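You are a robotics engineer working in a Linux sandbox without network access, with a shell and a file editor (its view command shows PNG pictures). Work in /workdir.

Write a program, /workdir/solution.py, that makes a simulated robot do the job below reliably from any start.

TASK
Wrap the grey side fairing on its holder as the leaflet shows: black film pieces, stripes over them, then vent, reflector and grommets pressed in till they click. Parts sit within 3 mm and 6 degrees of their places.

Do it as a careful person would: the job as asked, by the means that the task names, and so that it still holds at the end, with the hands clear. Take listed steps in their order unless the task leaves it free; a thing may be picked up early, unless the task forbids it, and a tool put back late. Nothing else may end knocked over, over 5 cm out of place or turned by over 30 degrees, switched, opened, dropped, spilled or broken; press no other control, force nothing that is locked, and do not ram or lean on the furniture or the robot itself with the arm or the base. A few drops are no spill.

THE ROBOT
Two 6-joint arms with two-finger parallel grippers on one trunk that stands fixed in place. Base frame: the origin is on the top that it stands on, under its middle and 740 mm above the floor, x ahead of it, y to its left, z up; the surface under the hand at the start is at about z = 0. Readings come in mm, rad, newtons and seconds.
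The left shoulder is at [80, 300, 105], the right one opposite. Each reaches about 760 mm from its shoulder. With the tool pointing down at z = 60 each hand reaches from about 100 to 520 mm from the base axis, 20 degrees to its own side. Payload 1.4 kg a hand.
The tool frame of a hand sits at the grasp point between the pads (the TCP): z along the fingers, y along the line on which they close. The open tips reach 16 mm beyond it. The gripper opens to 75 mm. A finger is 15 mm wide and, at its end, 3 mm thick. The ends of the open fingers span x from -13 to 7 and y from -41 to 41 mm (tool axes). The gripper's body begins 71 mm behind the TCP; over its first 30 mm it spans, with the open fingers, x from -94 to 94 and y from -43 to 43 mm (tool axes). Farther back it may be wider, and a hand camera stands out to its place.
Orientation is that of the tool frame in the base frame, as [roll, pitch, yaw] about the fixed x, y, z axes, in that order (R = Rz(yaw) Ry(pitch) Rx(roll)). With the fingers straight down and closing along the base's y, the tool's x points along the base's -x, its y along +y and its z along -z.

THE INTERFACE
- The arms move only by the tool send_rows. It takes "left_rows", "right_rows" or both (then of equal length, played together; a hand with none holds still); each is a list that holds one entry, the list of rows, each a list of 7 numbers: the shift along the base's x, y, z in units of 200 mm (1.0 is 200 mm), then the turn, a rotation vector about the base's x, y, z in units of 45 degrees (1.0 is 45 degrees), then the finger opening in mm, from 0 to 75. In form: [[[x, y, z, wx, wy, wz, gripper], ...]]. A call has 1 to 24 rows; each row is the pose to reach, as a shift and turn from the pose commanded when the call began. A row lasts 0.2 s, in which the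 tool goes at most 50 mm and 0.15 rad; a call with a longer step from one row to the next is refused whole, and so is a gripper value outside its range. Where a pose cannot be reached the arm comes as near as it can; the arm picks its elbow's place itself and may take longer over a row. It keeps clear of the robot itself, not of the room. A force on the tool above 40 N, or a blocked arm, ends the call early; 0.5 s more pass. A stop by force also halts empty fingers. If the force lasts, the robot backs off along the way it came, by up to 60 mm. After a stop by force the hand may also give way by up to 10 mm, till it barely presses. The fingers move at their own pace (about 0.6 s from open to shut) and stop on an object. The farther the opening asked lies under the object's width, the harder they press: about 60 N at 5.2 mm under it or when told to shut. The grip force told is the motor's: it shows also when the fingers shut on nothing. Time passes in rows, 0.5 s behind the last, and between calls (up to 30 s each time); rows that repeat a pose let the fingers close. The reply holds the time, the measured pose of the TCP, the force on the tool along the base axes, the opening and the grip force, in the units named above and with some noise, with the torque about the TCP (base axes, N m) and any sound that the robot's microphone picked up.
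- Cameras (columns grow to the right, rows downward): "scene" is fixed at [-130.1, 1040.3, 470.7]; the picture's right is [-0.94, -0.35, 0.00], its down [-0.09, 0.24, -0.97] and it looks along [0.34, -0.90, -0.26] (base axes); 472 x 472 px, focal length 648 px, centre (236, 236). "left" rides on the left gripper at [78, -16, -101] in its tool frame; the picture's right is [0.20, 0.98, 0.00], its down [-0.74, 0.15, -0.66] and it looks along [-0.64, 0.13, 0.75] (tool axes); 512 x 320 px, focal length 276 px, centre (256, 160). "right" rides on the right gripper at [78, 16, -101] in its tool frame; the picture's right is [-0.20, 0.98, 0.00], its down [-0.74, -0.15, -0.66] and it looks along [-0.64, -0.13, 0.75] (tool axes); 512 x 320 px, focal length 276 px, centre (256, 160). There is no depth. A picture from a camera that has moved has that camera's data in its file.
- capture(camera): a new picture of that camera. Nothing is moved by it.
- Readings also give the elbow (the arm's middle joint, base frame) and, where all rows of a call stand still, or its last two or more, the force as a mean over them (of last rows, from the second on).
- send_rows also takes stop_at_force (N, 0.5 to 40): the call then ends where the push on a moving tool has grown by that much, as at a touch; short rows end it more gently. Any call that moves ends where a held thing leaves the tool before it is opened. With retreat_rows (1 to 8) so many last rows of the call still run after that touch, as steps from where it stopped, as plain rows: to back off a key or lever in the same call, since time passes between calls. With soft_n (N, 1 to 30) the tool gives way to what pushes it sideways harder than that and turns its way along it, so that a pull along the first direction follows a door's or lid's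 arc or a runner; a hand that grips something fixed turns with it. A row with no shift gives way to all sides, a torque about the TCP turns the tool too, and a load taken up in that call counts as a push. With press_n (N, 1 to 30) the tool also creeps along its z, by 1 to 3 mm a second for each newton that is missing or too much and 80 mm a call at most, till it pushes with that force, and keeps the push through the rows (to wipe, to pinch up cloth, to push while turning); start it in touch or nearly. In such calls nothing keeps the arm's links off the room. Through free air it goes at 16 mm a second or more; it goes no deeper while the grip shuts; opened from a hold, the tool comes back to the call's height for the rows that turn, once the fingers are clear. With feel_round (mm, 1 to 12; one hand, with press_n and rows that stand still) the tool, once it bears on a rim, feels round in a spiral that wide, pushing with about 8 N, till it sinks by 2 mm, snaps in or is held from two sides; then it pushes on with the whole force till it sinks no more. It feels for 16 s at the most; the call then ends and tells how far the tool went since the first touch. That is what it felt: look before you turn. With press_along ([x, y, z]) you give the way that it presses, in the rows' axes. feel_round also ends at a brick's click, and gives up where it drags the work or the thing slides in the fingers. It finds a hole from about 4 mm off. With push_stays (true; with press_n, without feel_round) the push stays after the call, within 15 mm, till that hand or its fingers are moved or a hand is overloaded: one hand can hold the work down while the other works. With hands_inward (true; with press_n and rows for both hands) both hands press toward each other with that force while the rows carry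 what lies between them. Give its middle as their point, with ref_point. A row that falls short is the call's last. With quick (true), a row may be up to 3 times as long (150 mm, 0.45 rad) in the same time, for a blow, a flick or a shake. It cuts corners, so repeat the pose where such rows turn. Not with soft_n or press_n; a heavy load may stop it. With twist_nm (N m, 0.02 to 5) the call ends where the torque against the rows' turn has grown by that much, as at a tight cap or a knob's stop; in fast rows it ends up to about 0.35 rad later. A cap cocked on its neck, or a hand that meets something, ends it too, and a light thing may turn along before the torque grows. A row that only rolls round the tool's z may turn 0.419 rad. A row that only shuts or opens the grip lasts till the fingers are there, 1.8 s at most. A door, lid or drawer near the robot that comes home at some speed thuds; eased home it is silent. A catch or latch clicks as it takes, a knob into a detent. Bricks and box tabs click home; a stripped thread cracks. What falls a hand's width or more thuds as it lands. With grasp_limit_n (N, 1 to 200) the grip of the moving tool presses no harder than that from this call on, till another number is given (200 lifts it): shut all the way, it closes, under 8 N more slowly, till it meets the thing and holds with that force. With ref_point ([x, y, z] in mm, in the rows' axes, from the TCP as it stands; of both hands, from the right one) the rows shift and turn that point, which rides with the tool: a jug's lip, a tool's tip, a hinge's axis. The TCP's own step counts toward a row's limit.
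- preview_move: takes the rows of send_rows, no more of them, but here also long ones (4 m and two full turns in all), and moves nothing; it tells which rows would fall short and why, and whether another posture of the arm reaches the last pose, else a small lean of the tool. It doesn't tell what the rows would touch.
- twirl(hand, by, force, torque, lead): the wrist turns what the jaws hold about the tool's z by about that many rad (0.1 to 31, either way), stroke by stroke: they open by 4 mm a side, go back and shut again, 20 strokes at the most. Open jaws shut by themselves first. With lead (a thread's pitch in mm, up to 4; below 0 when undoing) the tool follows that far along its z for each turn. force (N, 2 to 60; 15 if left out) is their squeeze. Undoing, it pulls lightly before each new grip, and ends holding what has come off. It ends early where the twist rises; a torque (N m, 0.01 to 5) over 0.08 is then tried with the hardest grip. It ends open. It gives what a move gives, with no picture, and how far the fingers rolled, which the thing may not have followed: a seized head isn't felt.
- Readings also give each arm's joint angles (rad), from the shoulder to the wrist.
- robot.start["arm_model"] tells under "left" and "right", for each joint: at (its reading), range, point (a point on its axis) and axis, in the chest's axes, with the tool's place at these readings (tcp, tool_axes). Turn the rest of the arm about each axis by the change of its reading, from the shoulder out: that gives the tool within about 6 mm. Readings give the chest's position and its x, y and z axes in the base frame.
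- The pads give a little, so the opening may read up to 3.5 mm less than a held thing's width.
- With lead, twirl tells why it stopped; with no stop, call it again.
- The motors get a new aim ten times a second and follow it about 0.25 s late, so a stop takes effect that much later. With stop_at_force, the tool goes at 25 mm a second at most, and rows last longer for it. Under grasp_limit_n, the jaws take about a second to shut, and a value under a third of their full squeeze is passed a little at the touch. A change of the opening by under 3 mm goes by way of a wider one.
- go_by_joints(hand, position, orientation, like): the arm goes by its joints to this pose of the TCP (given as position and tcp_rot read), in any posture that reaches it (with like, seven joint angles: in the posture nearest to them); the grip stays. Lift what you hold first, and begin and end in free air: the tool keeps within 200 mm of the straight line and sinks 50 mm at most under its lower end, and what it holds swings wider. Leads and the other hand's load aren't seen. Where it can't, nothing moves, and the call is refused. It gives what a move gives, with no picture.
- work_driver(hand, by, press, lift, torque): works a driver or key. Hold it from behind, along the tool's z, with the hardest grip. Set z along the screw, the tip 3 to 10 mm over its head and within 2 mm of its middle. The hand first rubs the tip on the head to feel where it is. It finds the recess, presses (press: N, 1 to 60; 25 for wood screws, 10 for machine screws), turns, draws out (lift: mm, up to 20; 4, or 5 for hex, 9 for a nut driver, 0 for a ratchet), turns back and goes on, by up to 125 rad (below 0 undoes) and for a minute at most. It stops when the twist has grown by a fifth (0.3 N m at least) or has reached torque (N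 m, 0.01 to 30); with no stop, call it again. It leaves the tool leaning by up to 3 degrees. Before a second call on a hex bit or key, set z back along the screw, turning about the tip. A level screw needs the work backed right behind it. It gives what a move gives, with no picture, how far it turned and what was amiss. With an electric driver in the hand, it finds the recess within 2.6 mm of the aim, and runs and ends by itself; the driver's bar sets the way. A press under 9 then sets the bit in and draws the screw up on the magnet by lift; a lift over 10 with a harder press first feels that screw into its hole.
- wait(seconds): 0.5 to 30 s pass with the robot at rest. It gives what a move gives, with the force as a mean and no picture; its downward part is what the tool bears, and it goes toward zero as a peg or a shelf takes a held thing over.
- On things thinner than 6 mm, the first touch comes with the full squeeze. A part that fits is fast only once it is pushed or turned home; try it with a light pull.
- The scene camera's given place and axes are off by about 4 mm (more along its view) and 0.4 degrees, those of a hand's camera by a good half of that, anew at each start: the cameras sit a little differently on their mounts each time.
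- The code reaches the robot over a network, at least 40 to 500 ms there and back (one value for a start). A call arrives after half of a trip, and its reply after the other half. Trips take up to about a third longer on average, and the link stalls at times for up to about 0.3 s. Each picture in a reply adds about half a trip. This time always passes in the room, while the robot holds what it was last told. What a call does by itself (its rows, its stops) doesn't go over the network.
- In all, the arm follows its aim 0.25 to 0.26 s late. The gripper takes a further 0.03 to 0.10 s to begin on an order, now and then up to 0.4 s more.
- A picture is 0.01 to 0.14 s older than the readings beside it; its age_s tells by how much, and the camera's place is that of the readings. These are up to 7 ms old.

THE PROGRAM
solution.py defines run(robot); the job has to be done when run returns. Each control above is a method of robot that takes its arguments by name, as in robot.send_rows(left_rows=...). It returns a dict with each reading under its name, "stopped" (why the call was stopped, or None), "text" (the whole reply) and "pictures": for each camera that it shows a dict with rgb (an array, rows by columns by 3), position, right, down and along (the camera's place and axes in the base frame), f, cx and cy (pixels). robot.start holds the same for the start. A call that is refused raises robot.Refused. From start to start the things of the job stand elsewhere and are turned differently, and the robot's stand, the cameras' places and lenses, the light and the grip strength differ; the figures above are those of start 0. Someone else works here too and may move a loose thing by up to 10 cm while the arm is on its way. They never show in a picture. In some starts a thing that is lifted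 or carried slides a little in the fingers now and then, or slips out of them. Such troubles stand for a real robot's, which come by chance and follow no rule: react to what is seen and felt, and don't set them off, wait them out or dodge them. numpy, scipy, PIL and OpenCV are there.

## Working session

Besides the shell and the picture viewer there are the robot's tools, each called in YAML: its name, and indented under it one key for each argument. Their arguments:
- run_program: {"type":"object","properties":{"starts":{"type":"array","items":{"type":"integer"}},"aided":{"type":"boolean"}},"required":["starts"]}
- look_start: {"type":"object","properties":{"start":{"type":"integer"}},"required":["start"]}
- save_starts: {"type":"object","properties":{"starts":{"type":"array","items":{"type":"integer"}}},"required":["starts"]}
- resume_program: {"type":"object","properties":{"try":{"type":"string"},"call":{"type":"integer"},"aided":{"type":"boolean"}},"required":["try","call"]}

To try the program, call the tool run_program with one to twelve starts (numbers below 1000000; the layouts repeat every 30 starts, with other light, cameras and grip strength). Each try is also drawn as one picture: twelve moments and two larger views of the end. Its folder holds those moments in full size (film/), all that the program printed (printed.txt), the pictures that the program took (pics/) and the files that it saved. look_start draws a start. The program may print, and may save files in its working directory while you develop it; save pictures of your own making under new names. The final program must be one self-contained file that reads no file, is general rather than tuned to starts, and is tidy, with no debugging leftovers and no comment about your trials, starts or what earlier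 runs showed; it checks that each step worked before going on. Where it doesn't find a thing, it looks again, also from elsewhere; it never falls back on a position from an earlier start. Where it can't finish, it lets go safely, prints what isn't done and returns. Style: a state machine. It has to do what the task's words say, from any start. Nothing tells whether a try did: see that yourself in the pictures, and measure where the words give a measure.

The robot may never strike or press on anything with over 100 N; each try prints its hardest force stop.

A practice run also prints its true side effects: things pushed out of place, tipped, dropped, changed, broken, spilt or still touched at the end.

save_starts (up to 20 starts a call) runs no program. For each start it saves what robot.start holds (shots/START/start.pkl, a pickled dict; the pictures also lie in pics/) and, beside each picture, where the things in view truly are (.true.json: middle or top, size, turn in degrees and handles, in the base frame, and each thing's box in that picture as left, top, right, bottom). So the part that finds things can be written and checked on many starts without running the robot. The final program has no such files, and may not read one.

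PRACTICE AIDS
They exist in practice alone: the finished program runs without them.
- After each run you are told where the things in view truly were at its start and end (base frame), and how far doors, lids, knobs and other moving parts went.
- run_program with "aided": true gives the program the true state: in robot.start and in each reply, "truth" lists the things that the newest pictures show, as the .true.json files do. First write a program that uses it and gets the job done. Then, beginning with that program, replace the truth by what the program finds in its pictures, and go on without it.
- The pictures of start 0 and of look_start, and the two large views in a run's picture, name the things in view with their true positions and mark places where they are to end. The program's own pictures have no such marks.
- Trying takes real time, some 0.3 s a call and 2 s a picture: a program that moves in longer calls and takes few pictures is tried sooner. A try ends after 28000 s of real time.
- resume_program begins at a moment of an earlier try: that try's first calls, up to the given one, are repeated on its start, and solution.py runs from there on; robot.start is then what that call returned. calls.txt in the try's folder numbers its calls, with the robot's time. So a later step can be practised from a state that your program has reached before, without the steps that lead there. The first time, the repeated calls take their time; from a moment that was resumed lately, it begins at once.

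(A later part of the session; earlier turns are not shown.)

View /workdir/runs/003_start9/pics/000_scene.png

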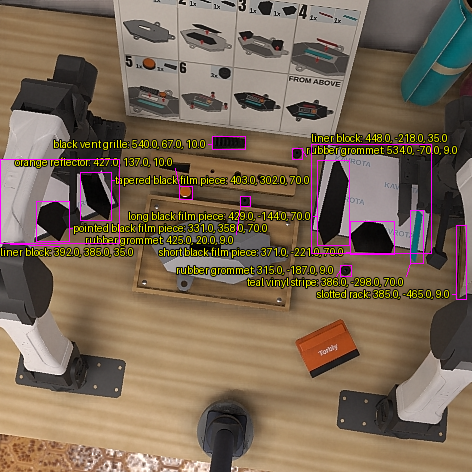

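```bash
cd /workdir; cat > tl.py <<'E'
import json,pickle,numpy as np
def things(i):
    out={}
    L=[]
    for c in ('scene','left','right'):
        d=json.load(open(f'shots/{i}/pics/000_{c}.true.json'))
        for t in d['things']:
            k=(t['name'],tuple(t['centre']))
            if k not in out: out[k]=t; L.append(t)
    return L
E
python3 -c "
from tl import *
for i in range(30):
    T=things(i); s=pickle.load(open(f'shots/{i}/start.pkl','rb'))
    def g(n): return ' '.join('(%d,%d,%d|%d%s)'%(*t['centre'],t['yaw'],' T%d'%t['tilt'] if t['tilt'] else '') for t in T if n in t['name'])
    print(i,'F',g('fairing'),'B',g('block'),'V',g('vent'),'R',g('reflector'),'G',g('grommet'),'S',g('squeegee'),'rack',g('rack'),'| hands',np.round(s['left_position']),np.round(s['right_position']))
names=set()
for i in range(30):
    for t in things(i): names.add((t['name'],tuple(t['size'])))
print(names)
"
```

```text
0 F  B (305,174,35|-102) (399,-511,35|-85) V (477,-164,10|-94) R  G (488,-302,9|-144) (378,-189,9|175) S (95,-416,5|-88) rack (335,-715,9|-90) | hands [397. 297. 112.] [ 210. -517.  118.]
1 F  B (453,-259,35|-87) (439,390,35|-108) V (536,139,10|104) R  G (329,-137,9|-169) (237,-228,13|106 T90) (536,-78,9|-60) S (244,-243,5|-82) rack (385,-465,9|-90) | hands [398. 296. 112.] [ 399. -297.  119.]
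2 F (318,-41,27|-90) B (435,260,35|-96) (454,-374,35|-85) V (538,74,10|-102) R (259,201,10|34) G (526,-210,9|-131) (391,-213,9|34) (300,-295,9|-106 T93) S (253,-298,5|-106) rack  | hands [399. 296. 117.] [ 396. -296.  124.]
3 F (318,-41,27|-90) B (459,270,35|-90) (459,-330,35|-90) V (193,224,10|10) R (343,241,10|175) G (345,146,9|39) (547,66,9|-1) (481,-183,16|-51 T5) S (237,-358,5|-59) rack  | hands [398. 296. 113.] [ 399. -296.  119.]
4 F (318,-41,27|-90) B (442,-333,35|-91) (460,247,35|-86) V (468,62,19|-89) R  G (543,-60,9|51) (537,-147,9|32) (276,-319,18|100) S (261,-295,5|-92) rack  | hands [397. 296. 119.] [ 399. -297.  119.]
5 F (318,-91,27|-90) B (413,273,35|-79) (437,-394,35|-91) V (475,15,19|-90) R (421,109,10|-58) G (540,35,9|143) (427,19,9|96) (390,-252,9|103) S (212,-309,5|-84) rack  | hands [398. 296. 110.] [ 399. -297.  117.]
6 F (318,-41,27|-90) B (441,-331,35|-96) (468,321,35|-85) V (355,158,10|-35) R (225,-232,10|-76) G (532,-121,9|-19) (274,-319,18|-133) S (257,-331,5|-100) rack (385,-565,9|-90) | hands [398. 296. 114.] [ 396. -297.  122.]
7 F  B (450,102,35|-98) (452,-542,35|-88) V (204,-28,10|-113) R (541,-348,10|128) G (324,-55,9|-87) (236,-619,9|-32) (535,-220,9|40) S (146,-462,5|-124) rack  | hands [398. 296. 113.] [ 201. -523.  119.]
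8 F  B (484,255,35|-87) V (227,146,10|43) R (538,67,10|32) G (263,-359,18|33) (273,-411,13|-47) (556,-523,9|159) S (241,-377,5|-98) rack (385,-615,9|-90) | hands [399. 296. 112.] [ 215. -514.  119.]
9 F  B (392,385,35|-58) (448,-218,35|-94) V (540,67,10|95) R (427,137,10|176) G (534,-70,9|76) (425,20,9|-143) (315,-187,9|-143) S  rack (385,-465,9|-90) | hands [397. 297. 113.] [ 399. -297.  119.]
10 F (318,-91,27|-90) B (438,261,35|-87) (439,-380,35|-92) V (471,17,19|-88) R (310,-297,10|-82) G (284,161,9|66) (349,90,9|14) (543,-177,9|-139) S (215,-329,5|-99) rack  | hands [399. 297. 116.] [ 398. -296.  126.]
11 F (318,-41,27|-90) B (450,-317,35|-88) (452,330,35|-68) V (254,212,10|-71) R (536,56,10|-41) G (430,-89,9|-77) (536,-97,9|-99) (432,-33,9|176) S (195,-349,5|-103) rack  | hands [398. 296. 109.] [ 400. -297.  116.]
12 F  B (439,-292,35|-86) (436,358,35|-96) V (475,115,19|-90) R (339,200,10|82) G (535,185,9|-27) (412,188,9|-45) (542,67,9|131) S  rack (385,-515,9|-90) | hands [398. 297. 112.] [ 399. -297.  119.]
13 F  B (426,327,35|-86) (427,-291,35|-93) V (149,255,10|45) R (535,70,10|-136) G (248,195,9|51) (430,86,9|29) (522,-113,9|31) S (262,-289,5|-61) rack  | hands [394. 298. 107.] [ 400. -297.  124.]
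14 F (318,-41,27|-90) B (426,301,35|-103) (424,-330,35|-92) V  R (538,114,10|80) G (537,-161,9|155) (403,137,9|83) (538,-113,9|156) S (259,-367,5|-77) rack  | hands [399. 297. 110.] [ 398. -296.  117.]
15 F (318,-141,27|-90) (669,-130,133|-90) B (459,170,35|-90) (443,-471,35|-95) V (322,212,10|74) R (496,29,10|-148) G (537,-57,9|-19) (398,-330,9|133) (517,-207,9|28) S  rack  | hands [398. 296. 112.] [ 399. -297.  119.]
16 F (318,-91,27|-90) B (441,204,35|-87) (465,-363,35|-87) V (192,175,10|84) R (528,-1,10|109) G (248,133,9|-140) (252,-364,10|91 T92) (321,-295,9|-136) S (210,-374,5|-87) rack  | hands [400. 296. 107.] [ 398. -297.  117.]
17 F  B (460,313,35|-94) (470,-288,35|-90) V (224,249,10|-126) R (344,-173,10|78) G (533,-125,9|-101) (533,-49,9|117) (535,103,9|86) S (248,-296,5|-67) rack  | hands [395. 297. 119.] [ 396. -297.  122.]
18 F (318,-41,27|-90) B (454,250,35|-79) (436,-371,35|-96) V (223,210,10|51) R (537,-11,10|139) G (430,-25,9|89 T90) (421,-230,9|24) S (231,-269,5|-112) rack  | hands [395. 297. 114.] [ 398. -297.  121.]
19 F (318,-41,27|-90) B (469,293,35|-89) (442,-367,35|-93) V (192,202,10|-57) R (528,-15,10|79) G (414,-214,9|-94) (518,123,9|55) S  rack (385,-565,9|-90) | hands [398. 297. 111.] [ 399. -296.  118.]
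20 F (268,-141,27|-90) (619,-130,133|-90) B (422,216,35|-88) (421,-438,35|-88) V (242,141,10|-125) R  G (237,44,9|10) (484,-80,9|-161) (490,-258,9|-60) S  rack  | hands [392. 297. 115.] [ 398. -297.  119.]
21 F  B (394,279,35|-58) V (475,15,19|-90) R (435,-135,10|35) G (540,-255,9|16) (218,-362,18|-104) (536,-126,9|-61) S (183,-357,5|-52) rack (385,-615,9|-90) | hands [399. 297. 104.] [ 243. -490.  116.]
22 F (318,-91,27|-90) B (375,286,35|-97) (459,-380,35|-90) V (211,133,10|8) R (519,-229,10|-58) G (506,98,9|27) (531,-129,9|6) (248,-284,9|144) S (284,-369,5|-91) rack  | hands [398. 296. 112.] [ 399. -296.  119.]
23 F  B (377,197,35|-104) V (175,14,10|165) R (536,-166,10|109) G (256,-311,9|175) (484,-292,9|30) (429,-563,9|-79) S (152,-404,5|-109) rack (385,-665,9|-90) | hands [398. 296. 113.] [ 178. -534.  119.]
24 F (318,-141,27|-90) (669,-130,133|-90) B (464,185,35|-95) (443,-447,35|-87) V (284,83,10|-147) R (438,-51,9|132 T44) G (427,-126,9|167) (536,-186,9|43) S (166,-418,5|-108) rack  | hands [397. 296. 111.] [ 400. -296.  117.]
25 F (318,-41,27|-90) B (359,352,35|-54) (453,-341,35|-94) V (475,65,19|-90) R  G (435,-56,9|91) (248,-240,9|-100) S (221,-327,5|-112) rack (385,-565,9|-90) | hands [399. 296. 101.] [ 401. -296.  116.]
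26 F  B (434,-315,35|-93) (359,386,35|-69) V (427,-18,11|-90 T59) R (451,227,10|77) G (539,-127,9|-23) (311,-189,9|166) (229,-302,18|-47) S (198,-274,5|-73) rack  | hands [397. 296. 116.] [ 396. -297.  123.]
27 F  B (408,325,35|-86) (460,-353,35|-97) V (282,165,10|-47) R  G (306,-434,9|-167) (236,-359,13|56 T90) S (259,-330,5|-124) rack (385,-565,9|-90) | hands [398. 296. 112.] [ 250. -486.  118.]
28 F  B (404,385,35|-86) (461,-237,35|-85) V (475,165,19|-90) R (481,236,10|117) G (240,-212,9|-35) (531,160,9|-165) S  rack (385,-465,9|-90) | hands [399. 296. 116.] [ 398. -297.  126.]
29 F  B (461,178,35|-84) (450,-425,35|-79) V (212,135,10|22) R (315,-386,10|59) G (536,-190,9|109) (200,-385,9|105 T93) (531,-86,9|64) S (156,-390,5|-82) rack (385,-665,9|-90) | hands [397. 297. 118.] [ 242. -495.  124.]
{('stepped side panel', (6.0, 146.0, 117.0)), ('orange reflector', (24.0, 24.0, 20.0)), ('grey side fairing', (272.0, 164.0, 30.0)), ('side fairing leaflet', (420.0, 193.0, 265.0)), ('orange felt squeegee', (100.0, 75.0, 9.0)), ('fittings board', (290.0, 56.0, 16.0)), ('teal header sign', (250.0, 3.0, 72.0)), ('short black film piece', (61.0, 81.0, 0.0)), ('pointed black film piece', (75.0, 71.0, 0.0)), ('liner block', (210.0, 168.0, 70.0)), ('red vinyl stripe', (80.0, 12.0, 0.0)), ('cross screwdriver', (204.0, 34.0, 31.0)), ('black vent grille', (65.0, 28.0, 19.0)), ('long black film piece', (166.0, 42.0, 0.0)), ('rubber grommet', (19.0, 19.0, 17.0)), ('slotted rack', (124.0, 274.0, 18.0)), ('teal vinyl stripe', (102.0, 12.0, 0.0)), ('tapered black film piece', (156.0, 41.0, 0.0))}
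```

```bash
cd /workdir; python3 -c "
from tl import *
for i in range(30):
    for t in things(i):
        if any(n in t['name'] for n in ('leaflet','board','screwdriver')) or set(t)-{'name','centre','size','yaw','tilt','foot_top_z','box'}: print(i,t)
"
cat > solution.py <<'E'
import numpy as np, os, pickle
from scipy.spatial.transform import Rotation as Rot
def rpy(r): return Rot.from_euler('xyz', r).as_matrix()
DOWN=np.diag([-1.,1,-1])
def Rz(a): return Rot.from_euler('z',a,degrees=True).as_matrix()
def Ry(a): return Rot.from_euler('y',a,degrees=True).as_matrix()
class B:
    def __init__(s,robot):
        s.r=robot; s.last=robot.start
        s.cmd={h:(np.array(robot.start[h+'_position'],float),rpy(robot.start[h+'_tcp_rot'])) for h in('left','right')}
        s.g={'left':75,'right':75}
    def go(s,h,p,R,g=None,**k):
        if g is not None: s.g[h]=g
        p0,R0=s.cmd[h]; d=np.array(p,float)-p0; w=Rot.from_matrix(R@R0.T).as_rotvec()
        n=int(max(np.ceil(np.linalg.norm(d)/40),np.ceil(np.linalg.norm(w)/0.13),1))
        rows=[list(d*(i+1)/n/200)+list(w*(i+1)/n/(np.pi/4))+[s.g[h]] for i in range(n)]
        o=s.r.send_rows(**{h+'_rows':[rows]},**k)
        s.cmd[h]=(np.array(p,float),R); s.last=o
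        print(h,p,'->',o[h+'_position'],np.round(np.degrees(Rot.from_matrix(rpy(o[h+'_tcp_rot'])@R.T).as_rotvec()),1),o['stopped'],list(o.get('pictures',{})))
        return o
def run(robot):
    print(os.getcwd(),os.listdir('.'),os.path.exists('/workdir/tl.py'))
    print(robot.start.get('truth'))
    b=B(robot)
    o=b.go('left',[397,297,250],DOWN)
    print(o['text']); print(o.keys())
    b.go('right',[330,-330,250],DOWN)
    b.go('left',[380,100,260],Ry(-25)@DOWN)
    o=robot.capture(camera='left'); print(o['text'],o.keys()); print(o.get('truth'))
    for y in (120,40,-40,-120):
      for z in (230,130):
        b.go('left',[520,y,z],Ry(-25)@DOWN)
        o=robot.capture(camera='left')
    b.go('left',[400,-41,260],Ry(15)@DOWN)
    o=robot.capture(camera='left'); print(o.get('truth'))
    b.go('left',[300,-41,150],Ry(30)@DOWN)
    o=robot.capture(camera='left')
    b.go('left',[330,280,220],Ry(10)@DOWN)
    o=robot.capture(camera='left')
    o=robot.capture(camera='right')
    o=robot.capture(camera='scene')
E
```

```text
5 {'name': 'fittings board', 'centre': [475.0, -80.0, 8.0], 'size': [290.0, 56.0, 16.0], 'yaw': -90.0, 'tilt': 0, 'foot_top_z': [0.0, 16.0], 'box': [118, 259, 213, 317]}
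7 {'name': 'cross screwdriver', 'centre': [300.0, 478.0, 15.0], 'size': [204.0, 34.0, 31.0], 'yaw': 0.0, 'tilt': 0, 'foot_top_z': [0.0, 31.0], 'handles': [[244.0, 478.0, 15.0]]}
10 {'name': 'fittings board', 'centre': [475.0, -78.0, 8.0], 'size': [290.0, 56.0, 16.0], 'yaw': -88.0, 'tilt': 0, 'foot_top_z': [0.0, 16.0], 'box': [179, 129, 323, 192]}
15 {'name': 'fittings board', 'centre': [475.0, -130.0, 8.0], 'size': [290.0, 56.0, 16.0], 'yaw': -90.0, 'tilt': 0, 'foot_top_z': [0.0, 16.0], 'box': [178, 166, 290, 197]}
15 {'name': 'side fairing leaflet', 'centre': [669.0, -130.0, 133.0], 'size': [420.0, 193.0, 265.0], 'yaw': -90.0, 'tilt': 0, 'foot_top_z': [0.0, 265.0], 'box': [125, 17, 333, 150]}
16 {'name': 'fittings board', 'centre': [475.0, -80.0, 8.0], 'size': [290.0, 56.0, 16.0], 'yaw': -90.0, 'tilt': 0, 'foot_top_z': [0.0, 16.0], 'box': [122, 158, 255, 256]}
20 {'name': 'fittings board', 'centre': [425.0, -130.0, 8.0], 'size': [290.0, 56.0, 16.0], 'yaw': -90.0, 'tilt': 0, 'foot_top_z': [0.0, 16.0], 'box': [120, 248, 194, 298]}
20 {'name': 'side fairing leaflet', 'centre': [619.0, -130.0, 133.0], 'size': [420.0, 193.0, 265.0], 'yaw': -90.0, 'tilt': 0, 'foot_top_z': [0.0, 265.0], 'box': [19, 129, 151, 301]}
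22 {'name': 'fittings board', 'centre': [475.0, -80.0, 8.0], 'size': [290.0, 56.0, 16.0], 'yaw': -90.0, 'tilt': 0, 'foot_top_z': [0.0, 16.0], 'box': [164, 125, 297, 169]}
24 {'name': 'fittings board', 'centre': [475.0, -130.0, 8.0], 'size': [290.0, 56.0, 16.0], 'yaw': -90.0, 'tilt': 0, 'foot_top_z': [0.0, 16.0], 'box': [233, 255, 310, 294]}
24 {'name': 'side fairing leaflet', 'centre': [669.0, -130.0, 133.0], 'size': [420.0, 193.0, 265.0], 'yaw': -90.0, 'tilt': 0, 'foot_top_z': [0.0, 265.0], 'box': [251, 171, 398, 286]}
```

run_program:
  starts: [3]
  aided: true

```text
start 3: the program ran to its end; ended at 26 s after 28 calls; force stops 1, the hardest at 42 N; side effects: wp liner l is still touched; picture: runs/005_start3/film.png
truly, at the start (base frame, mm): long black film piece middle [434.0, -257.0, 70.0], turned 180.0 degrees; teal vinyl stripe middle [402.0, -413.0, 70.0], turned 180.0 degrees; tapered black film piece middle [429.0, 196.0, 70.0], turned 0.0 degrees; red vinyl stripe middle [391.0, 354.0, 70.0], turned 0.0 degrees; pointed black film piece middle [390.0, 277.0, 70.0], turned 0.0 degrees; short black film piece middle [380.0, -337.0, 70.0], turned 180.0 degrees; black vent grille middle [193.0, 224.0, 10.0], turned 10.0 degrees; orange reflector middle [343.0, 241.0, 10.0], turned 175.0 degrees; rubber grommet middle [345.0, 146.0, 9.0], turned 39.0 degrees; rubber grommet middle [547.0, 66.0, 9.0], turned -1.0 degrees; rubber grommet middle [481.0, -183.0, 16.0], turned -51.0 degrees; liner block middle [459.0, 270.0, 35.0], turned -90.0 degrees; liner block middle [459.0, -330.0, 35.0], turned -90.0 degrees; orange felt squeegee middle [237.0, -358.0, 5.0], turned -59.0 degrees; stepped side panel middle [394.0, -520.0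, 64.0], turned -90.0 degrees; grey side fairing middle [318.0, -41.0, 27.0], turned -90.0 degrees
truly, at the end (base frame, mm): long black film piece middle [434.0, -257.0, 70.0], turned 180.0 degrees; teal vinyl stripe middle [402.0, -413.0, 70.0], turned 180.0 degrees; tapered black film piece middle [438.0, 357.0, 70.0], turned 9.0 degrees; red vinyl stripe middle [376.0, 511.0, 70.0], turned 9.0 degrees; short black film piece middle [380.0, -337.0, 70.0], turned 180.0 degrees; black vent grille middle [193.0, 224.0, 10.0], turned 10.0 degrees; orange reflector middle [343.0, 241.0, 10.0], turned 175.0 degrees; rubber grommet middle [345.0, 146.0, 9.0], turned 39.0 degrees; rubber grommet middle [547.0, 66.0, 9.0], turned -1.0 degrees; rubber grommet middle [484.0, -196.0, 9.0], turned -4.0 degrees; liner block middle [459.0, -330.0, 35.0], turned -90.0 degrees; liner block middle [456.0, 438.0, 35.0], turned -81.0 degrees; orange felt squeegee middle [237.0, -358.0, 5.0], turned -59.0 degrees; stepped side panel middle [394.0, -520.0, 64.0], turned -90.0 degrees; stepped side panel middle [394.0, -565.0, 64.0], turned -90.0 degrees; slotted rack middle [385.0, -565.0, 9.0], turned -90.0 degrees
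: 180.0, 'tilt': 0, 'foot_top_z': [70.0, 71.0]}, {'name': 'teal vinyl stripe', 'centre': [402.0, -413.0, 70.0], 'size': [102.0, 12.0, 0.0], 'yaw': 180.0, 'tilt': 0, 'foot_top_z': [70.0, 71.0]}, {'name': 'tapered black film piece', 'centre': [429.0, 196.0, 70.0], 'size': [156.0, 41.0, 0.0], 'yaw': 0.0, 'tilt': 0, 'foot_top_z': [70.0, 71.0]}, {'name': 'red vinyl stripe', 'centre': [391.0, 354.0, 70.0], 'size': [80.0, 12.0, 0.0], 'yaw': 0.0, 'tilt': 0, 'foot_top_z': [68.0, 71.0]}, {'name': 'pointed black film piece', 'centre': [390.0, 277.0, 70.0], 'size': [75.0, 71.0, 0.0], 'yaw': 0.0, 'tilt': 0, 'foot_top_z': [70.0, 71.0]}, {'name': 'short black film piece', 'centre': [380.0, -337.0, 70.0], 'size': [61.0, 81.0, 0.0], 'yaw': 180.0, 'tilt': 0, 'foot_top_z': [70.0, 71.0]}, {'name': 'black vent grille', 'centre': [193.0, 224.0, 10.0], 'size': [65.0, 28.0, 19.0], 'yaw': 10.0, 'tilt': 0, 'foot_top_z': [0.0, 19.0]}, {'name': 'orange reflector', 'centre': [343.0, 241.0, 10.0], 'size': [24.0, 24.0, 20.0], 'yaw': 175.0, 'tilt': 0, 'foot_top_z': [0.0, 20.0]}, {'name': 'rubber grommet', 'centre': [345.0, 146.0, 9.0], 'size': [19.0, 19.0, 17.0], 'yaw': 39.0, 'tilt': 0, 'foot_top_z': [0.0, 17.0]}, {'name': 'rubber grommet', 'centre': [547.0, 66.0, 9.0], 'size': [19.0, 19.0, 17.0], 'yaw': -1.0, 'tilt': 0, 'foot_top_z': [0.0, 17.0]}, {'name': 'rubber grommet', 'centre': [484.0, -196.0, 9.0], 'size': [19.0, 19.0, 17.0], 'yaw': -4.0, 'tilt': 90, 'foot_top_z': [-4.0, 21.0]}, {'name': 'fittings board', 'centre': [440.0, -14.0, 8.0], 'size': [290.0, 56.0, 16.0], 'yaw': -90.0, 'tilt': 0, 'foot_top_z': [0.0, 16.0]}, {'name': 'liner block', 'centre': [459.0, -330.0, 35.0], 'size': [210.0, 168.0, 70.0], 'yaw': -90.0, 'tilt': 0, 'foot_top_z': [0.0, 70.0]}, {'name': 'grey side fairing', 'centre': [318.0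, -41.0, 27.0], 'size': [272.0, 164.0, 30.0], 'yaw': -90.0, 'tilt': 0, 'foot_top_z': [12.0, 42.0]}, {'name': 'side fairing leaflet', 'centre': [671.0, -7.0, 133.0], 'size': [420.0, 193.0, 265.0], 'yaw': -90.0, 'tilt': 0, 'foot_top_z': [0.0, 265.0]}, {'name': 'orange felt squeegee', 'centre': [237.0, -358.0, 5.0], 'size': [100.0, 75.0, 9.0], 'yaw': -59.0, 'tilt': 0, 'foot_top_z': [0.0, 9.0]}]
left [300, -41, 150] -> [472.8, 0.5, 28.4] [-11.5 -45.2   1.2] stopped in row 4 (left hand): the force on the tool passed its limit at 42 N (the readings are from after the stop); the commanded pose is now the measured one []
left [330, 280, 220] -> [494.9, 295.9, 81.2] [-16.7 -41.8  -3.4] None []
```

```bash
cd /workdir; ls runs/005_start3 runs/005_start3/pics; cut -c1-400 runs/005_start3/printed.txt; cat runs/005_start3/calls.txt | cut -c1-200
```

```text
runs/005_start3:
calls.txt
film
film.png
pics
printed.txt
solution.py

runs/005_start3/pics:
000_left.json
000_left.png
000_right.json
000_right.png
000_scene.json
000_scene.png
004_left.json
004_left.png
007_left.json
007_left.png
009_left.json
009_left.png
011_left.json
011_left.png
014_left.json
014_left.png
016_left.json
016_left.png
018_left.json
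018_left.png
020_left.json
020_left.png
023_left.json
023_left.png
025_left.json
025_left.png
028_left.json
028_left.png
030_left.json
030_left.png
031_right.json
031_right.png
032_scene.json
032_scene.png
/workdir/runs/005_start3 ['.link', 'solution.py', 'printed.txt', 'pics'] True
[{'name': 'long black film piece', 'centre': [434.0, -257.0, 70.0], 'size': [166.0, 42.0, 0.0], 'yaw': 180.0, 'tilt': 0, 'foot_top_z': [70.0, 71.0]}, {'name': 'teal vinyl stripe', 'centre': [402.0, -413.0, 70.0], 'size': [102.0, 12.0, 0.0], 'yaw': 180.0, 'tilt': 0, 'foot_top_z': [70.0, 71.0]}, {'name': 'tapered black film piece', 'centre': [429.0, 196.0, 70.0], 'size': [156.0, 41.0, 0.0], 'yaw': 0
left [397, 297, 250] -> [397.4, 296.3, 151.6] [-0.4  0.3  0. ] None []
t: 1.1
left_position: [397.4, 296.3, 151.6]
left_tcp_rot: [-3.135, -0.006, -3.141]
left_ft_force: [-2.4, 0.1, -1.2]
left_moment: [-0.02, -0.07, 0.02]
left_opening: 75.0
left_gripper_force: 0.1
left_joint angles: [0.007, 0.452, 0.0, 1.162, 1.532, 1.564, 0.005]
left_elbow: [195.0, 299.1, 342.2]
left hand out of reach, approached as far as the arm can: row 2 (row 2: joint 4 at its end (1 is at the shoulder); short by 30.0 mm and 0.0 rad)
right_position: [399.2, -295.2, 119.1]
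right_tcp_rot: [3.135, -0.028, 3.127]
right_ft_force: [0.0, -1.2, 0.3]
right_moment: [0.03, -0.04, 0.01]
right_opening: 75.0
right_gripper_force: 0.0
right_joint angles: [0.007, 0.464, 0.0, 1.281, 1.426, 1.564, 0.021]
right_elbow: [197.9, -299.0, 341.2]
left joints allow a turn about the tool's z of: [2.094, -2.094]
chest position: [0.1, -0.1, 104.9]
chest axes: [[1.0, 0.0, 0.0], [0.0, 1.0, 0.0], [0.0, 0.0, 1.0]]
dict_keys(['stopped', 'text', 't', 'left_position', 'left_tcp_rot', 'left_ft_force', 'left_moment', 'left_opening', 'left_gripper_force', 'left_joint angles', 'left_elbow', 'left hand out of reach, approached as far as the arm can', 'right_position', 'right_tcp_rot', 'right_ft_force', 'right_moment', 'right_opening', 'right_gripper_force', 'right_joint angles', 'right_elbow', "left joints allow a 
right [330, -330, 250] -> [376.6, -304.5, 156.0] [ 0.4  1.1 -0.6] None []
left [380, 100, 260] -> [380.2, 97.4, 162.6] [-0.3  0.8 -0.4] None []
taken dict_keys(['stopped', 'text', 'taken', 'truth', 'pictures'])
[{'name': 'long black film piece', 'centre': [434.0, -257.0, 70.0], 'size': [166.0, 42.0, 0.0], 'yaw': 180.0, 'tilt': 0, 'foot_top_z': [70.0, 71.0]}, {'name': 'teal vinyl stripe', 'centre': [402.0, -413.0, 70.0], 'size': [102.0, 12.0, 0.0], 'yaw': 180.0, 'tilt': 0, 'foot_top_z': [70.0, 71.0]}, {'name': 'tapered black film piece', 'centre': [429.0, 196.0, 70.0], 'size': [156.0, 41.0, 0.0], 'yaw': 0
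left [520, 120, 230] -> [520.0, 119.4, 134.9] [-0.3 -0.  -0.1] None []
left [520, 120, 130] -> [526.3, 108.2, 37.5] [-1.5 -1.4 -0.7] None []
left [520, 40, 230] -> [518.6, 48.2, 122.4] [-0.9  0.1 -0.4] None []
left [520, 40, 130] -> [519.4, 48.2, 33.7] [-0.4  0.4 -0.3] None []
left [520, -40, 230] -> [521.8, 7.9, 77.0] [-1.  -0.1 -0.4] None []
left [520, -40, 130] -> [524.7, 6.9, 17.9] [-0.8 -3.4 -0.2] None []
left [520, -120, 230] -> [521.3, -21.9, 20.4] [ 0.8 -0.5  0.1] None []
left [520, -120, 130] -> [521.5, -22.8, 14.7] [-0.4 -3.1 -0.4] None []
left [400, -41, 260] -> [471.6, 5.8, 22.3] [ -6.5 -21.    0.2] None []
[{'name': 'long black film piece', 'centre': [434.0, -257.0, 70.0], 'size': [166.0, 42.0, 0.0], 'yaw': 180.0, 'tilt': 0, 'foot_top_z': [70.0, 71.0]}, {'name': 'teal vinyl stripe', 'centre': [402.0, -413.0, 70.0], 'size': [102.0, 12.0, 0.0], 'yaw': 180.0, 'tilt': 0, 'foot_top_z': [70.0, 71.0]}, {'name': 'tapered black film piece', 'centre': [429.0, 196.0, 70.0], 'size': [156.0, 41.0, 0.0], 'yaw': 0
left [300, -41, 150] -> [472.8, 0.5, 28.4] [-11.5 -45.2   1.2] stopped in row 4 (left hand): the force on the tool passed its limit at 42 N (the readings are from after the stop); the commanded pose is now the measured one []
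left [330, 280, 220] -> [494.9, 295.9, 81.2] [-16.7 -41.8  -3.4] None []
1 1.1 s send_rows
2 2.2 s send_rows
3 3.9 s send_rows
4 4.2 s capture
5 5.8 s send_rows
6 6.0 s capture
7 7.5 s send_rows
8 7.7 s capture
9 9.4 s send_rows
10 9.6 s capture
11 11.1 s send_rows
12 11.3 s capture
13 12.7 s send_rows
14 12.9 s capture
15 14.4 s send_rows
16 14.6 s capture
17 15.9 s send_rows
18 16.1 s capture
19 17.6 s send_rows
20 17.8 s capture
21 19.6 s send_rows
22 19.9 s capture
23 21.7 s send_rows
24 21.9 s capture
25 24.6 s send_rows
26 24.8 s capture
27 25.1 s capture
28 25.5 s capture
```

View /workdir/runs/005_start3/film.png

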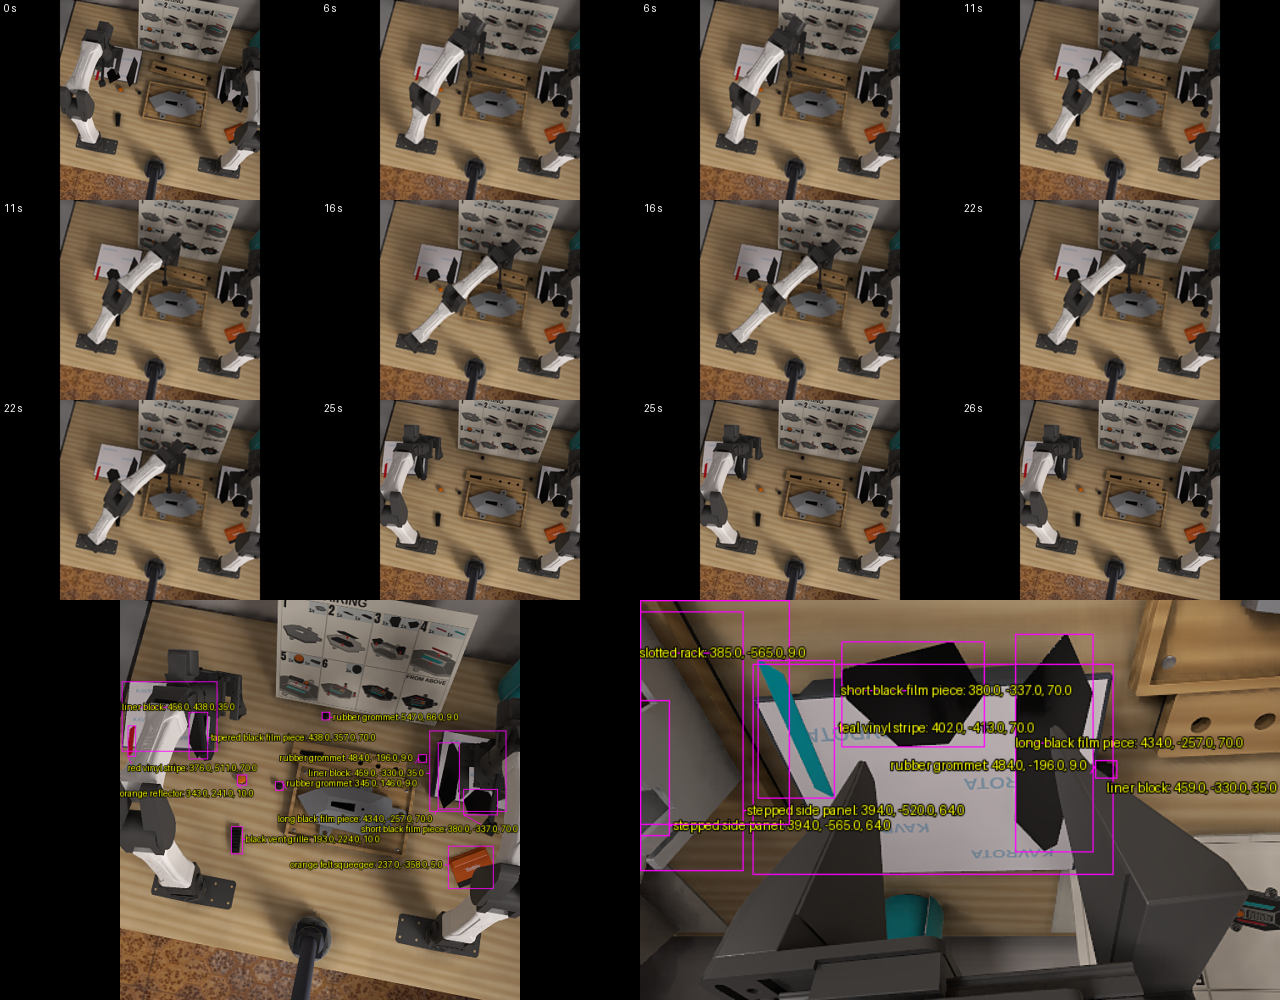

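```bash
cd /workdir; cat > mont.py <<'E'
import sys
from PIL import Image, ImageDraw
def mont(files,out,cols=3,rot=False,scale=1.0):
    ims=[Image.open(f).convert('RGB') for f in files]
    if rot: ims=[i.rotate(180) for i in ims]
    if scale!=1: ims=[i.resize((int(i.width*scale),int(i.height*scale)),Image.LANCZOS) for i in ims]
    w=max(i.width for i in ims); h=max(i.height for i in ims)
    rows=(len(ims)+cols-1)//cols
    W=Image.new('RGB',(w*min(cols,len(ims)),h*rows))
    for k,(i,f) in enumerate(zip(ims,files)):
        W.paste(i,((k%cols)*w,(k//cols)*h)); ImageDraw.Draw(W).text(((k%cols)*w+3,(k//cols)*h+3),f.split('/')[-1][:-4],fill=(255,255,0))
    W.save(out)
if __name__=='__main__':
    a=sys.argv[1:]; o=dict(cols=3,rot=False,scale=1.0)
    while a[0].startswith('-'):
        f=a.pop(0)
        if f=='-r': o['rot']=True
        elif f=='-c': o['cols']=int(a.pop(0))
        elif f=='-s': o['scale']=float(a.pop(0))
    mont(a,'/workdir/v/m.png',**o)
E
python3 mont.py -r runs/005_start3/pics/0{04,07,09,11,14,16,18,20,23}_left.png
```

```text
(no output)
```

View /workdir/v/m.png

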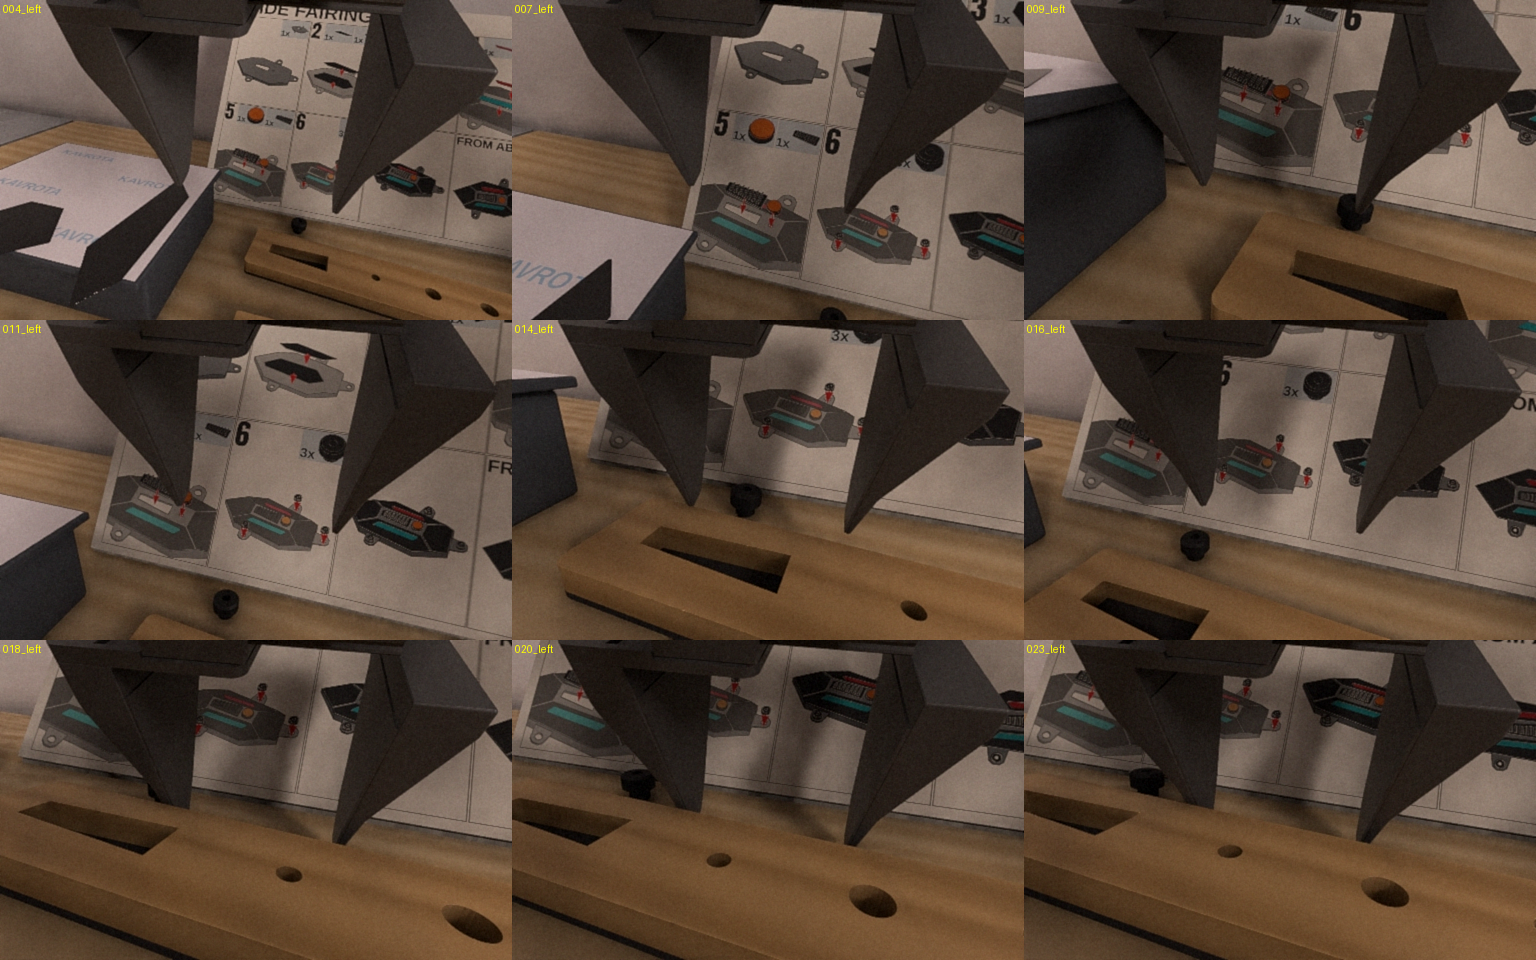

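```bash
cd /workdir; cat > k0.py <<'E'
import pickle,numpy as np
from scipy.spatial.transform import Rotation as Rot
np.set_printoptions(precision=3,suppress=True,linewidth=200)
for i in (0,1,2,7):
  s=pickle.load(open(f'shots/{i}/start.pkl','rb'))
  for h in ('left','right'):
    m=s['arm_model'][h]
    P=np.array(m['point']);A=np.array(m['axis']);q=np.array(m['at'])
    tcp=np.array(m['tcp']);R=np.array(m['tool_axes']).T
    # go to zero
    P=P.copy();A=A.copy()
    for j in range(7):
        if not A[j].any(): continue
        Q=Rot.from_rotvec(A[j]/np.linalg.norm(A[j])*((np.pi/2 if j==5 else 0)-q[j])).as_matrix()
        P[j+1:]=(P[j+1:]-P[j])@Q.T+P[j];A[j+1:]=A[j+1:]@Q.T
        tcp=Q@(tcp-P[j])+P[j];R=Q@R
    print(i,h,P.tolist().__repr__()[:0]);
    if i==0: print(P,A,sep='\n')
    print(tcp,R.ravel())
E
python3 k0.py
```

```text
0 left 
[[ 60.    300.    -40.9  ]
 [ 80.001 299.933   0.   ]
 [ 80.001 299.933   0.   ]
 [ 80.03  299.996 264.032]
 [ 19.996 299.989 509.03 ]
 [-19.459 300.046 583.073]
 [ 20.059 299.979 618.352]]
[[ 0.  0. -1.]
 [ 0.  1.  0.]
 [ 0.  0.  0.]
 [ 0.  1.  0.]
 [ 0.  1.  0.]
 [-1.  0. -0.]
 [ 0.  0. -1.]]
[ 64.004 299.975 749.338] [ 1. -0. -0. -0.  1. -0.  0. -0.  1.]
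0 right 
[[  60.    -300.     -40.9  ]
 [  79.965 -300.004    0.   ]
 [  79.965 -300.004    0.   ]
 [  79.973 -300.027  264.028]
 [  19.904 -299.981  509.067]
 [ -19.55  -300.011  583.071]
 [  19.96  -300.004  618.369]]
[[ 0.  0.  1.]
 [-0.  1.  0.]
 [ 0.  0.  0.]
 [-0.  1. -0.]
 [-0.  1. -0.]
 [ 1.  0. -0.]
 [-0. -0.  1.]]
[  64.001 -300.007  749.396] [ 1. -0. -0.  0.  1. -0.  0.  0.  1.]
1 left 
[ 63.925 299.98  749.367] [ 1.  0.  0.  0.  1.  0. -0. -0.  1.]
1 right 
[  64.032 -299.996  749.223] [ 1.  0.  0. -0.  1. -0. -0.  0.  1.]
2 left 
[ 63.808 300.038 749.311] [ 1. -0. -0.  0.  1. -0.  0.  0.  1.]
2 right 
[  63.894 -299.99   749.271] [ 1.  0. -0.  0.  1.  0.  0. -0.  1.]
7 left 
[ 63.973 299.957 749.327] [ 1.  0. -0. -0.  1. -0.  0.  0.  1.]
7 right 
[  64.097 -299.927  749.464] [ 1.  0.  0. -0.  1.  0. -0. -0.  1.]
```

```bash
cd /workdir; cat > lib.py <<'E'
import numpy as np, pickle
from scipy.spatial.transform import Rotation as Rot
np.set_printoptions(precision=2,suppress=True,linewidth=200)
def rpy(r): return Rot.from_euler('xyz', r).as_matrix()
def rx(a): c,s=np.cos(a),np.sin(a); return np.array([[1,0,0],[0,c,-s],[0,s,c]])
def ry(a): c,s=np.cos(a),np.sin(a); return np.array([[c,0,s],[0,1,0],[-s,0,c]])
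def rz(a): c,s=np.cos(a),np.sin(a); return np.array([[c,-s,0],[s,c,0],[0,0,1]])
def rv(R): return Rot.from_matrix(R).as_rotvec()
def vr(w): return Rot.from_rotvec(w).as_matrix()
D=np.radians
A=lambda *a: np.array(a,float)
def unit(v): v=np.array(v,float); return v/np.linalg.norm(v)
DOWN=np.diag([-1.,1,-1])
SIDE={'left':1,'right':-1}
LO=A(-2.58,-1.5359,0.035,-1.5359,-1.5359,-2.0595); HI=A(2.58,2.0595,3.054,1.5359,1.5359,2.0595)
L1=264.03; L2=np.hypot(60.03,245.0); A2=np.arctan2(-60.03,245.0); L3=74.04; TOOL=A(44.0,0,166.28)
def q_of(h,j):
    s=-SIDE[h]; return A(s*j[0],j[1],j[3],j[4],s*(j[5]-np.pi/2),s*j[6])
def chain(h,q):
    b=A(60,300*SIDE[h],105); R=rz(q[0]); p1=b+R@A(20,0,0)
    R=R@ry(q[1]); p2=p1+R@A(0,0,L1)
    R=R@ry(q[2]); p3=p2+R@A(-60.03,0,245)
    R=R@ry(q[3]); p4=p3+R@A(0,0,L3)
    R=R@rx(q[4])@rz(q[5])
    return [p1,p2,p3,p4,p4+R@TOOL],R
def fk(h,q):
    P,R=chain(h,q); return P[-1],R
def ik(h,p,R):
    w=np.array(p,float)-R@TOOL-A(60,300*SIDE[h],105)
    q0=np.arctan2(w[1],w[0]); M=rz(-q0)@R
    a=np.arcsin(np.clip(-M[1,2],-1,1)); th=np.arctan2(M[0,2],M[2,2]); b=np.arctan2(M[1,0],M[1,1])
    if th<-1: th+=2*np.pi
    r=np.hypot(w[0],w[1])-20-L3*np.sin(th); z=w[2]-L3*np.cos(th)
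    c=(r*r+z*z-L1*L1-L2*L2)/(2*L1*L2)
    if abs(c)>1: return None
    e=np.arccos(c); q1=np.arctan2(r,z)-np.arctan2(L2*np.sin(e),L1+L2*np.cos(e)); q2=e-A2
    return A(q0,q1,q2,th-q1-q2,a,b)
def margin(h,p,R):
    q=ik(h,p,R)
    if q is None: return -9
    return min((q-LO).min(),(HI-q).min(),q[2]+A2-0.15)
CAM={}
for h,s in SIDE.items():
    al=unit([-0.64,0.13*s,0.75]); ri=unit([0.2*s,0.98,0]); ri=unit(ri-al*(ri@al))
    CAM[h]=(A(78,-16*s,-101),np.array([ri,np.cross(al,ri),al]).T)
def view_pose(h,target,dist,direction,zmin=110,pix=(256,70),q_ref=None):
    """tool pose whose camera sees target at pixel pix from about this direction"""
    best=None; pc,Rc=CAM[h]
    ray=Rc@unit([(pix[0]-256)/276,(pix[1]-160)/276,1]); d0=unit(direction)
    u=unit(np.cross(d0,[0.3,0.9,0.1])); v=np.cross(d0,u)
    for dev in (0,5,10,15,20,30,40):
        for az in (np.arange(0,360,30) if dev else [0]):
            d=d0*np.cos(D(dev))+np.sin(D(dev))*(u*np.cos(D(az))+v*np.sin(D(az)))
            R0=Rot.align_vectors([d],[ray])[0].as_matrix()
            for ro in np.arange(0,360,10):
                R=vr(d*D(ro))@R0; p=np.array(target)-d*dist-R@pc
                m=margin(h,p,R)
                if m<0.06 or p[2]<zmin or (p-R@TOOL)[2]<zmin+60: continue
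                q=ik(h,p,R); c=abs(q[4])+0.5*abs(q[5])
                if best is None or c<best[0]: best=(c,p,R,dev)
        if best: return best[1],best[2]
class Bot:
    def __init__(s,robot):
        s.r=robot; s.last=robot.start; s.log=[]; s.shots=[]
        s.cmd={h:s.pose(h) for h in SIDE}
        s.g={h:s.last[h+'_opening'] for h in SIDE}
    def pose(s,h): return np.array(s.last[h+'_position'],float),rpy(s.last[h+'_tcp_rot'])
    def q(s,h): return q_of(h,s.last[h+'_joint angles'])
    def force(s,h): return np.array(s.last[h+'_ft_force'])
    def send(s,h,poses,verbose=True,**k):
        for i in range(0,len(poses),24):
            p0,R0=s.cmd[h]; part=poses[i:i+24]
            rows=[[*map(float,(p-p0)/200),*map(float,rv(R@R0.T)/(np.pi/4)),float(g)] for p,R,g in part]
            o=s.r.send_rows(**{h+'_rows':[rows]},**k); s.last=o
            s.cmd[h]=part[-1][:2]; s.g[h]=part[-1][2]
            p,R=s.pose(h)
            extra=[l for l in o['text'].split('\n') if not l.startswith(('t:','left_','right_','chest','left joints','right joints'))]
            if verbose: print(f"{o['t']:.1f}",h,'cmd',s.cmd[h][0],'err',p-s.cmd[h][0],np.degrees(rv(R@s.cmd[h][1].T)),'F',s.force(h),'g',o[h+'_opening'],o[h+'_gripper_force'],extra or '')
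            s.log.append((h,s.cmd[h],{a:b for a,b in o.items() if a!='pictures'}))
            if o['stopped'] or 'out of reach' in o['text']:
                s.cmd[h]=s.pose(h); break
        return o
    def line(s,h,p,R=None,g=None,step=35,ang=0.12,hold=0,**k):
        p0,R0=s.cmd[h]; R=R0 if R is None else R; g=s.g[h] if g is None else g
        d=np.array(p,float)-p0; w=rv(R@R0.T)
        n=int(max(np.ceil(np.linalg.norm(d)/step),np.ceil(np.linalg.norm(w)/ang),1))
        poses=[(p0+d*(i+1)/n,vr(w*(i+1)/n)@R0,g) for i in range(n)]
        for a,b,_ in poses:
            if margin(h,a,b)<0: raise RuntimeError(f'unreachable {a} {ik(h,a,b)}')
        return s.send(h,poses+poses[-1:]*hold,**k)
    def joint(s,h,p,R,g=None,hold=0,**k):
        g=s.g[h] if g is None else g
        if margin(h,p,R)<0: raise RuntimeError(f'unreachable {p} {ik(h,p,R)}')
        q0=ik(h,*s.cmd[h]); q1=ik(h,p,R); n=1
        while True:
            P=[fk(h,q0+(q1-q0)*i/n) for i in range(n+1)]
            if all(np.linalg.norm(a[0]-b[0])<42 and np.linalg.norm(rv(a[1]@b[1].T))<0.135 for a,b in zip(P,P[1:])): break
            n+=1
        poses=[(a,b,g) for a,b in P[1:]]
        return s.send(h,poses+poses[-1:]*hold,**k)
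    def grip(s,h,g,n=3,**k): return s.send(h,[(*s.cmd[h],g)]*n,**k)
    def snap(s,c,tag=''):
        o=s.r.capture(camera=c); pic=o['pictures'][c]
        s.shots.append(dict(cam=c,tag=tag,pic=pic,truth=o.get('truth'),read={a:b for a,b in s.last.items() if a not in('pictures','truth')}))
        return pic
    def save(s): pickle.dump(dict(shots=s.shots,log=s.log),open('data.pkl','wb'))
E
python3 - <<'E'
from lib import *
for i in (0,1,2):
  s=pickle.load(open(f'shots/{i}/start.pkl','rb'))
  for h in SIDE:
    q=q_of(h,s[h+'_joint angles']);p,R=fk(h,q)
    print(p-s[h+'_position'],np.degrees(rv(R@rpy(s[h+'_tcp_rot']).T)),ik(h,p,R)-q)
    pic=s['pictures'][h]; R=rpy(s[h+'_tcp_rot'])
    with np.printoptions(precision=4): print('  cam',R.T@(pic['position']-s[h+'_position']),R.T@pic['right'],R.T@pic['along'],pic['f'])
for h,t,d,di in [('left',(318,-41,30),300,(0,0,-1)),('right',(318,-41,30),300,(0,0,-1)),('right',(318,-41,30),400,(0,0,-1)),('right',(318,-41,30),220,(0,0,-1)),('left',(440,270,70),250,(0,0,-1)),('right',(660,-30,130),250,(1,0,-0.5))]:
    p,R=view_pose(h,t,d,di); print(p,ik(h,p,R),p+R@CAM[h][0],R@CAM[h][1][:,2])
E
```

```text
[-0.2  -0.2  -0.44] [-0.    0.14  0.03] [-0. -0.  0. -0.  0. -0.]
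  cam [ 77.4056 -15.9041 -99.9909] [ 0.2047  0.9789 -0.0009] [-0.6427  0.135   0.7541] 275.6
[ 0.    0.16 -0.01] [-0.01 -0.03  0.09] [ 0.  0.  0. -0.  0.  0.]
  cam [  77.431    16.614  -100.5606] [-0.2017  0.9795 -0.0009] [-0.6436 -0.1319  0.754 ] 275.6
[-0.39 -0.05 -0.18] [-0.01  0.14 -0.14] [ 0. -0.  0. -0.  0.  0.]
  cam [ 78.8166 -15.0277 -99.9264] [0.2017 0.9795 0.    ] [-0.6415  0.132   0.7556] 275.6
[-0.4  -0.41 -0.03] [-0.06  0.14 -0.14] [-0.  0.  0. -0.  0. -0.]
  cam [  78.6825   17.0421 -100.5158] [-0.2036  0.979   0.0013] [-0.6404 -0.1342  0.7562] 275.6
[ 0.06  0.09 -0.16] [-0.01 -0.03 -0.03] [-0. -0.  0. -0.  0. -0.]
  cam [  77.4219  -16.2151 -100.0694] [ 0.2044  0.9789 -0.0003] [-0.6432  0.1345  0.7537] 275.6
[ 0.33  0.09 -0.18] [-0.   -0.03  0.02] [ 0.  0. -0. -0. -0.  0.]
  cam [  77.1868   16.3324 -100.3882] [-0.2015  0.9795 -0.0002] [-0.6435 -0.1321  0.7539] 275.6
[324.53  -7.78 205.92] [-0.61  0.31  1.26  1.4   0.37 -1.82] [318. -41. 330.] [ 0.06  0.3  -0.95]
[324.53 -74.22 205.92] [ 0.4   0.18  1.43  1.45 -0.39  1.59] [318. -41. 330.] [ 0.06 -0.3  -0.95]
[248.66 -89.13 294.87] [ 0.54 -0.28  1.54  1.43 -0.26  1.9 ] [216.57 -61.76 416.37] [ 0.25 -0.26 -0.93]
[340.26 -66.51 125.92] [ 0.42  0.5   1.31  1.45 -0.38  1.05] [318. -41. 250.] [ 0.2  -0.23 -0.95]
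[423.65 299.65 195.92] [ 0.29  0.23  1.41  1.42  0.39 -1.6 ] [440. 270. 320.] [-0.15  0.27 -0.95]
[560.1  -48.34 211.77] [0.45 0.65 0.78 0.93 0.11 0.65] [436.39 -30.   241.8 ] [ 0.97 -0.17 -0.19]
```

```bash
cd /workdir; cat > solution.py <<'E'
import sys; sys.path.insert(0,'/workdir')
from lib import *
def run(robot):
    b=Bot(robot)
    try:
        for h in SIDE:
            p,R=b.pose(h); b.line(h,p+A(0,0,60),ry(D(-15))@R)
        def v(h,t,d,di,zmin=125,**k):
            r=view_pose(h,t,d,di,zmin=zmin,**k)
            if r is None: print('no view',t); return
            b.joint(h,*r); b.snap(h)
        v('left',(420,270,70),260,(0,0,-1),zmin=150)
        v('left',(370,270,70),200,(0.7,0,-0.7))
        v('left',(193,224,10),200,(0,0,-1))
        v('left',(318,-41,30),300,(0,0,-1))
        v('left',(318,-41,30),220,(0,0,-1))
        v('left',(318,-41,30),250,(0.5,-0.5,-0.7))
        for y in (110,20):
            v('left',(690,y,200),200,(1,-0.2,-0.4))
            v('left',(630,y,80),210,(1,-0.2,-0.7),zmin=90)
        b.joint('left',A(397,297,200),ry(D(-25))@DOWN)
        v('right',(420,-330,70),260,(0,0,-1),zmin=150)
        v('right',(318,-41,30),300,(0,0,-1))
        v('right',(318,-41,30),220,(0,0,-1))
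        for y in (-80,-180):
            v('right',(690,y,200),200,(1,0.2,-0.4))
            v('right',(630,y,80),210,(1,0.2,-0.7),zmin=90)
    finally: b.save()
E
```

```text
(no output)
```

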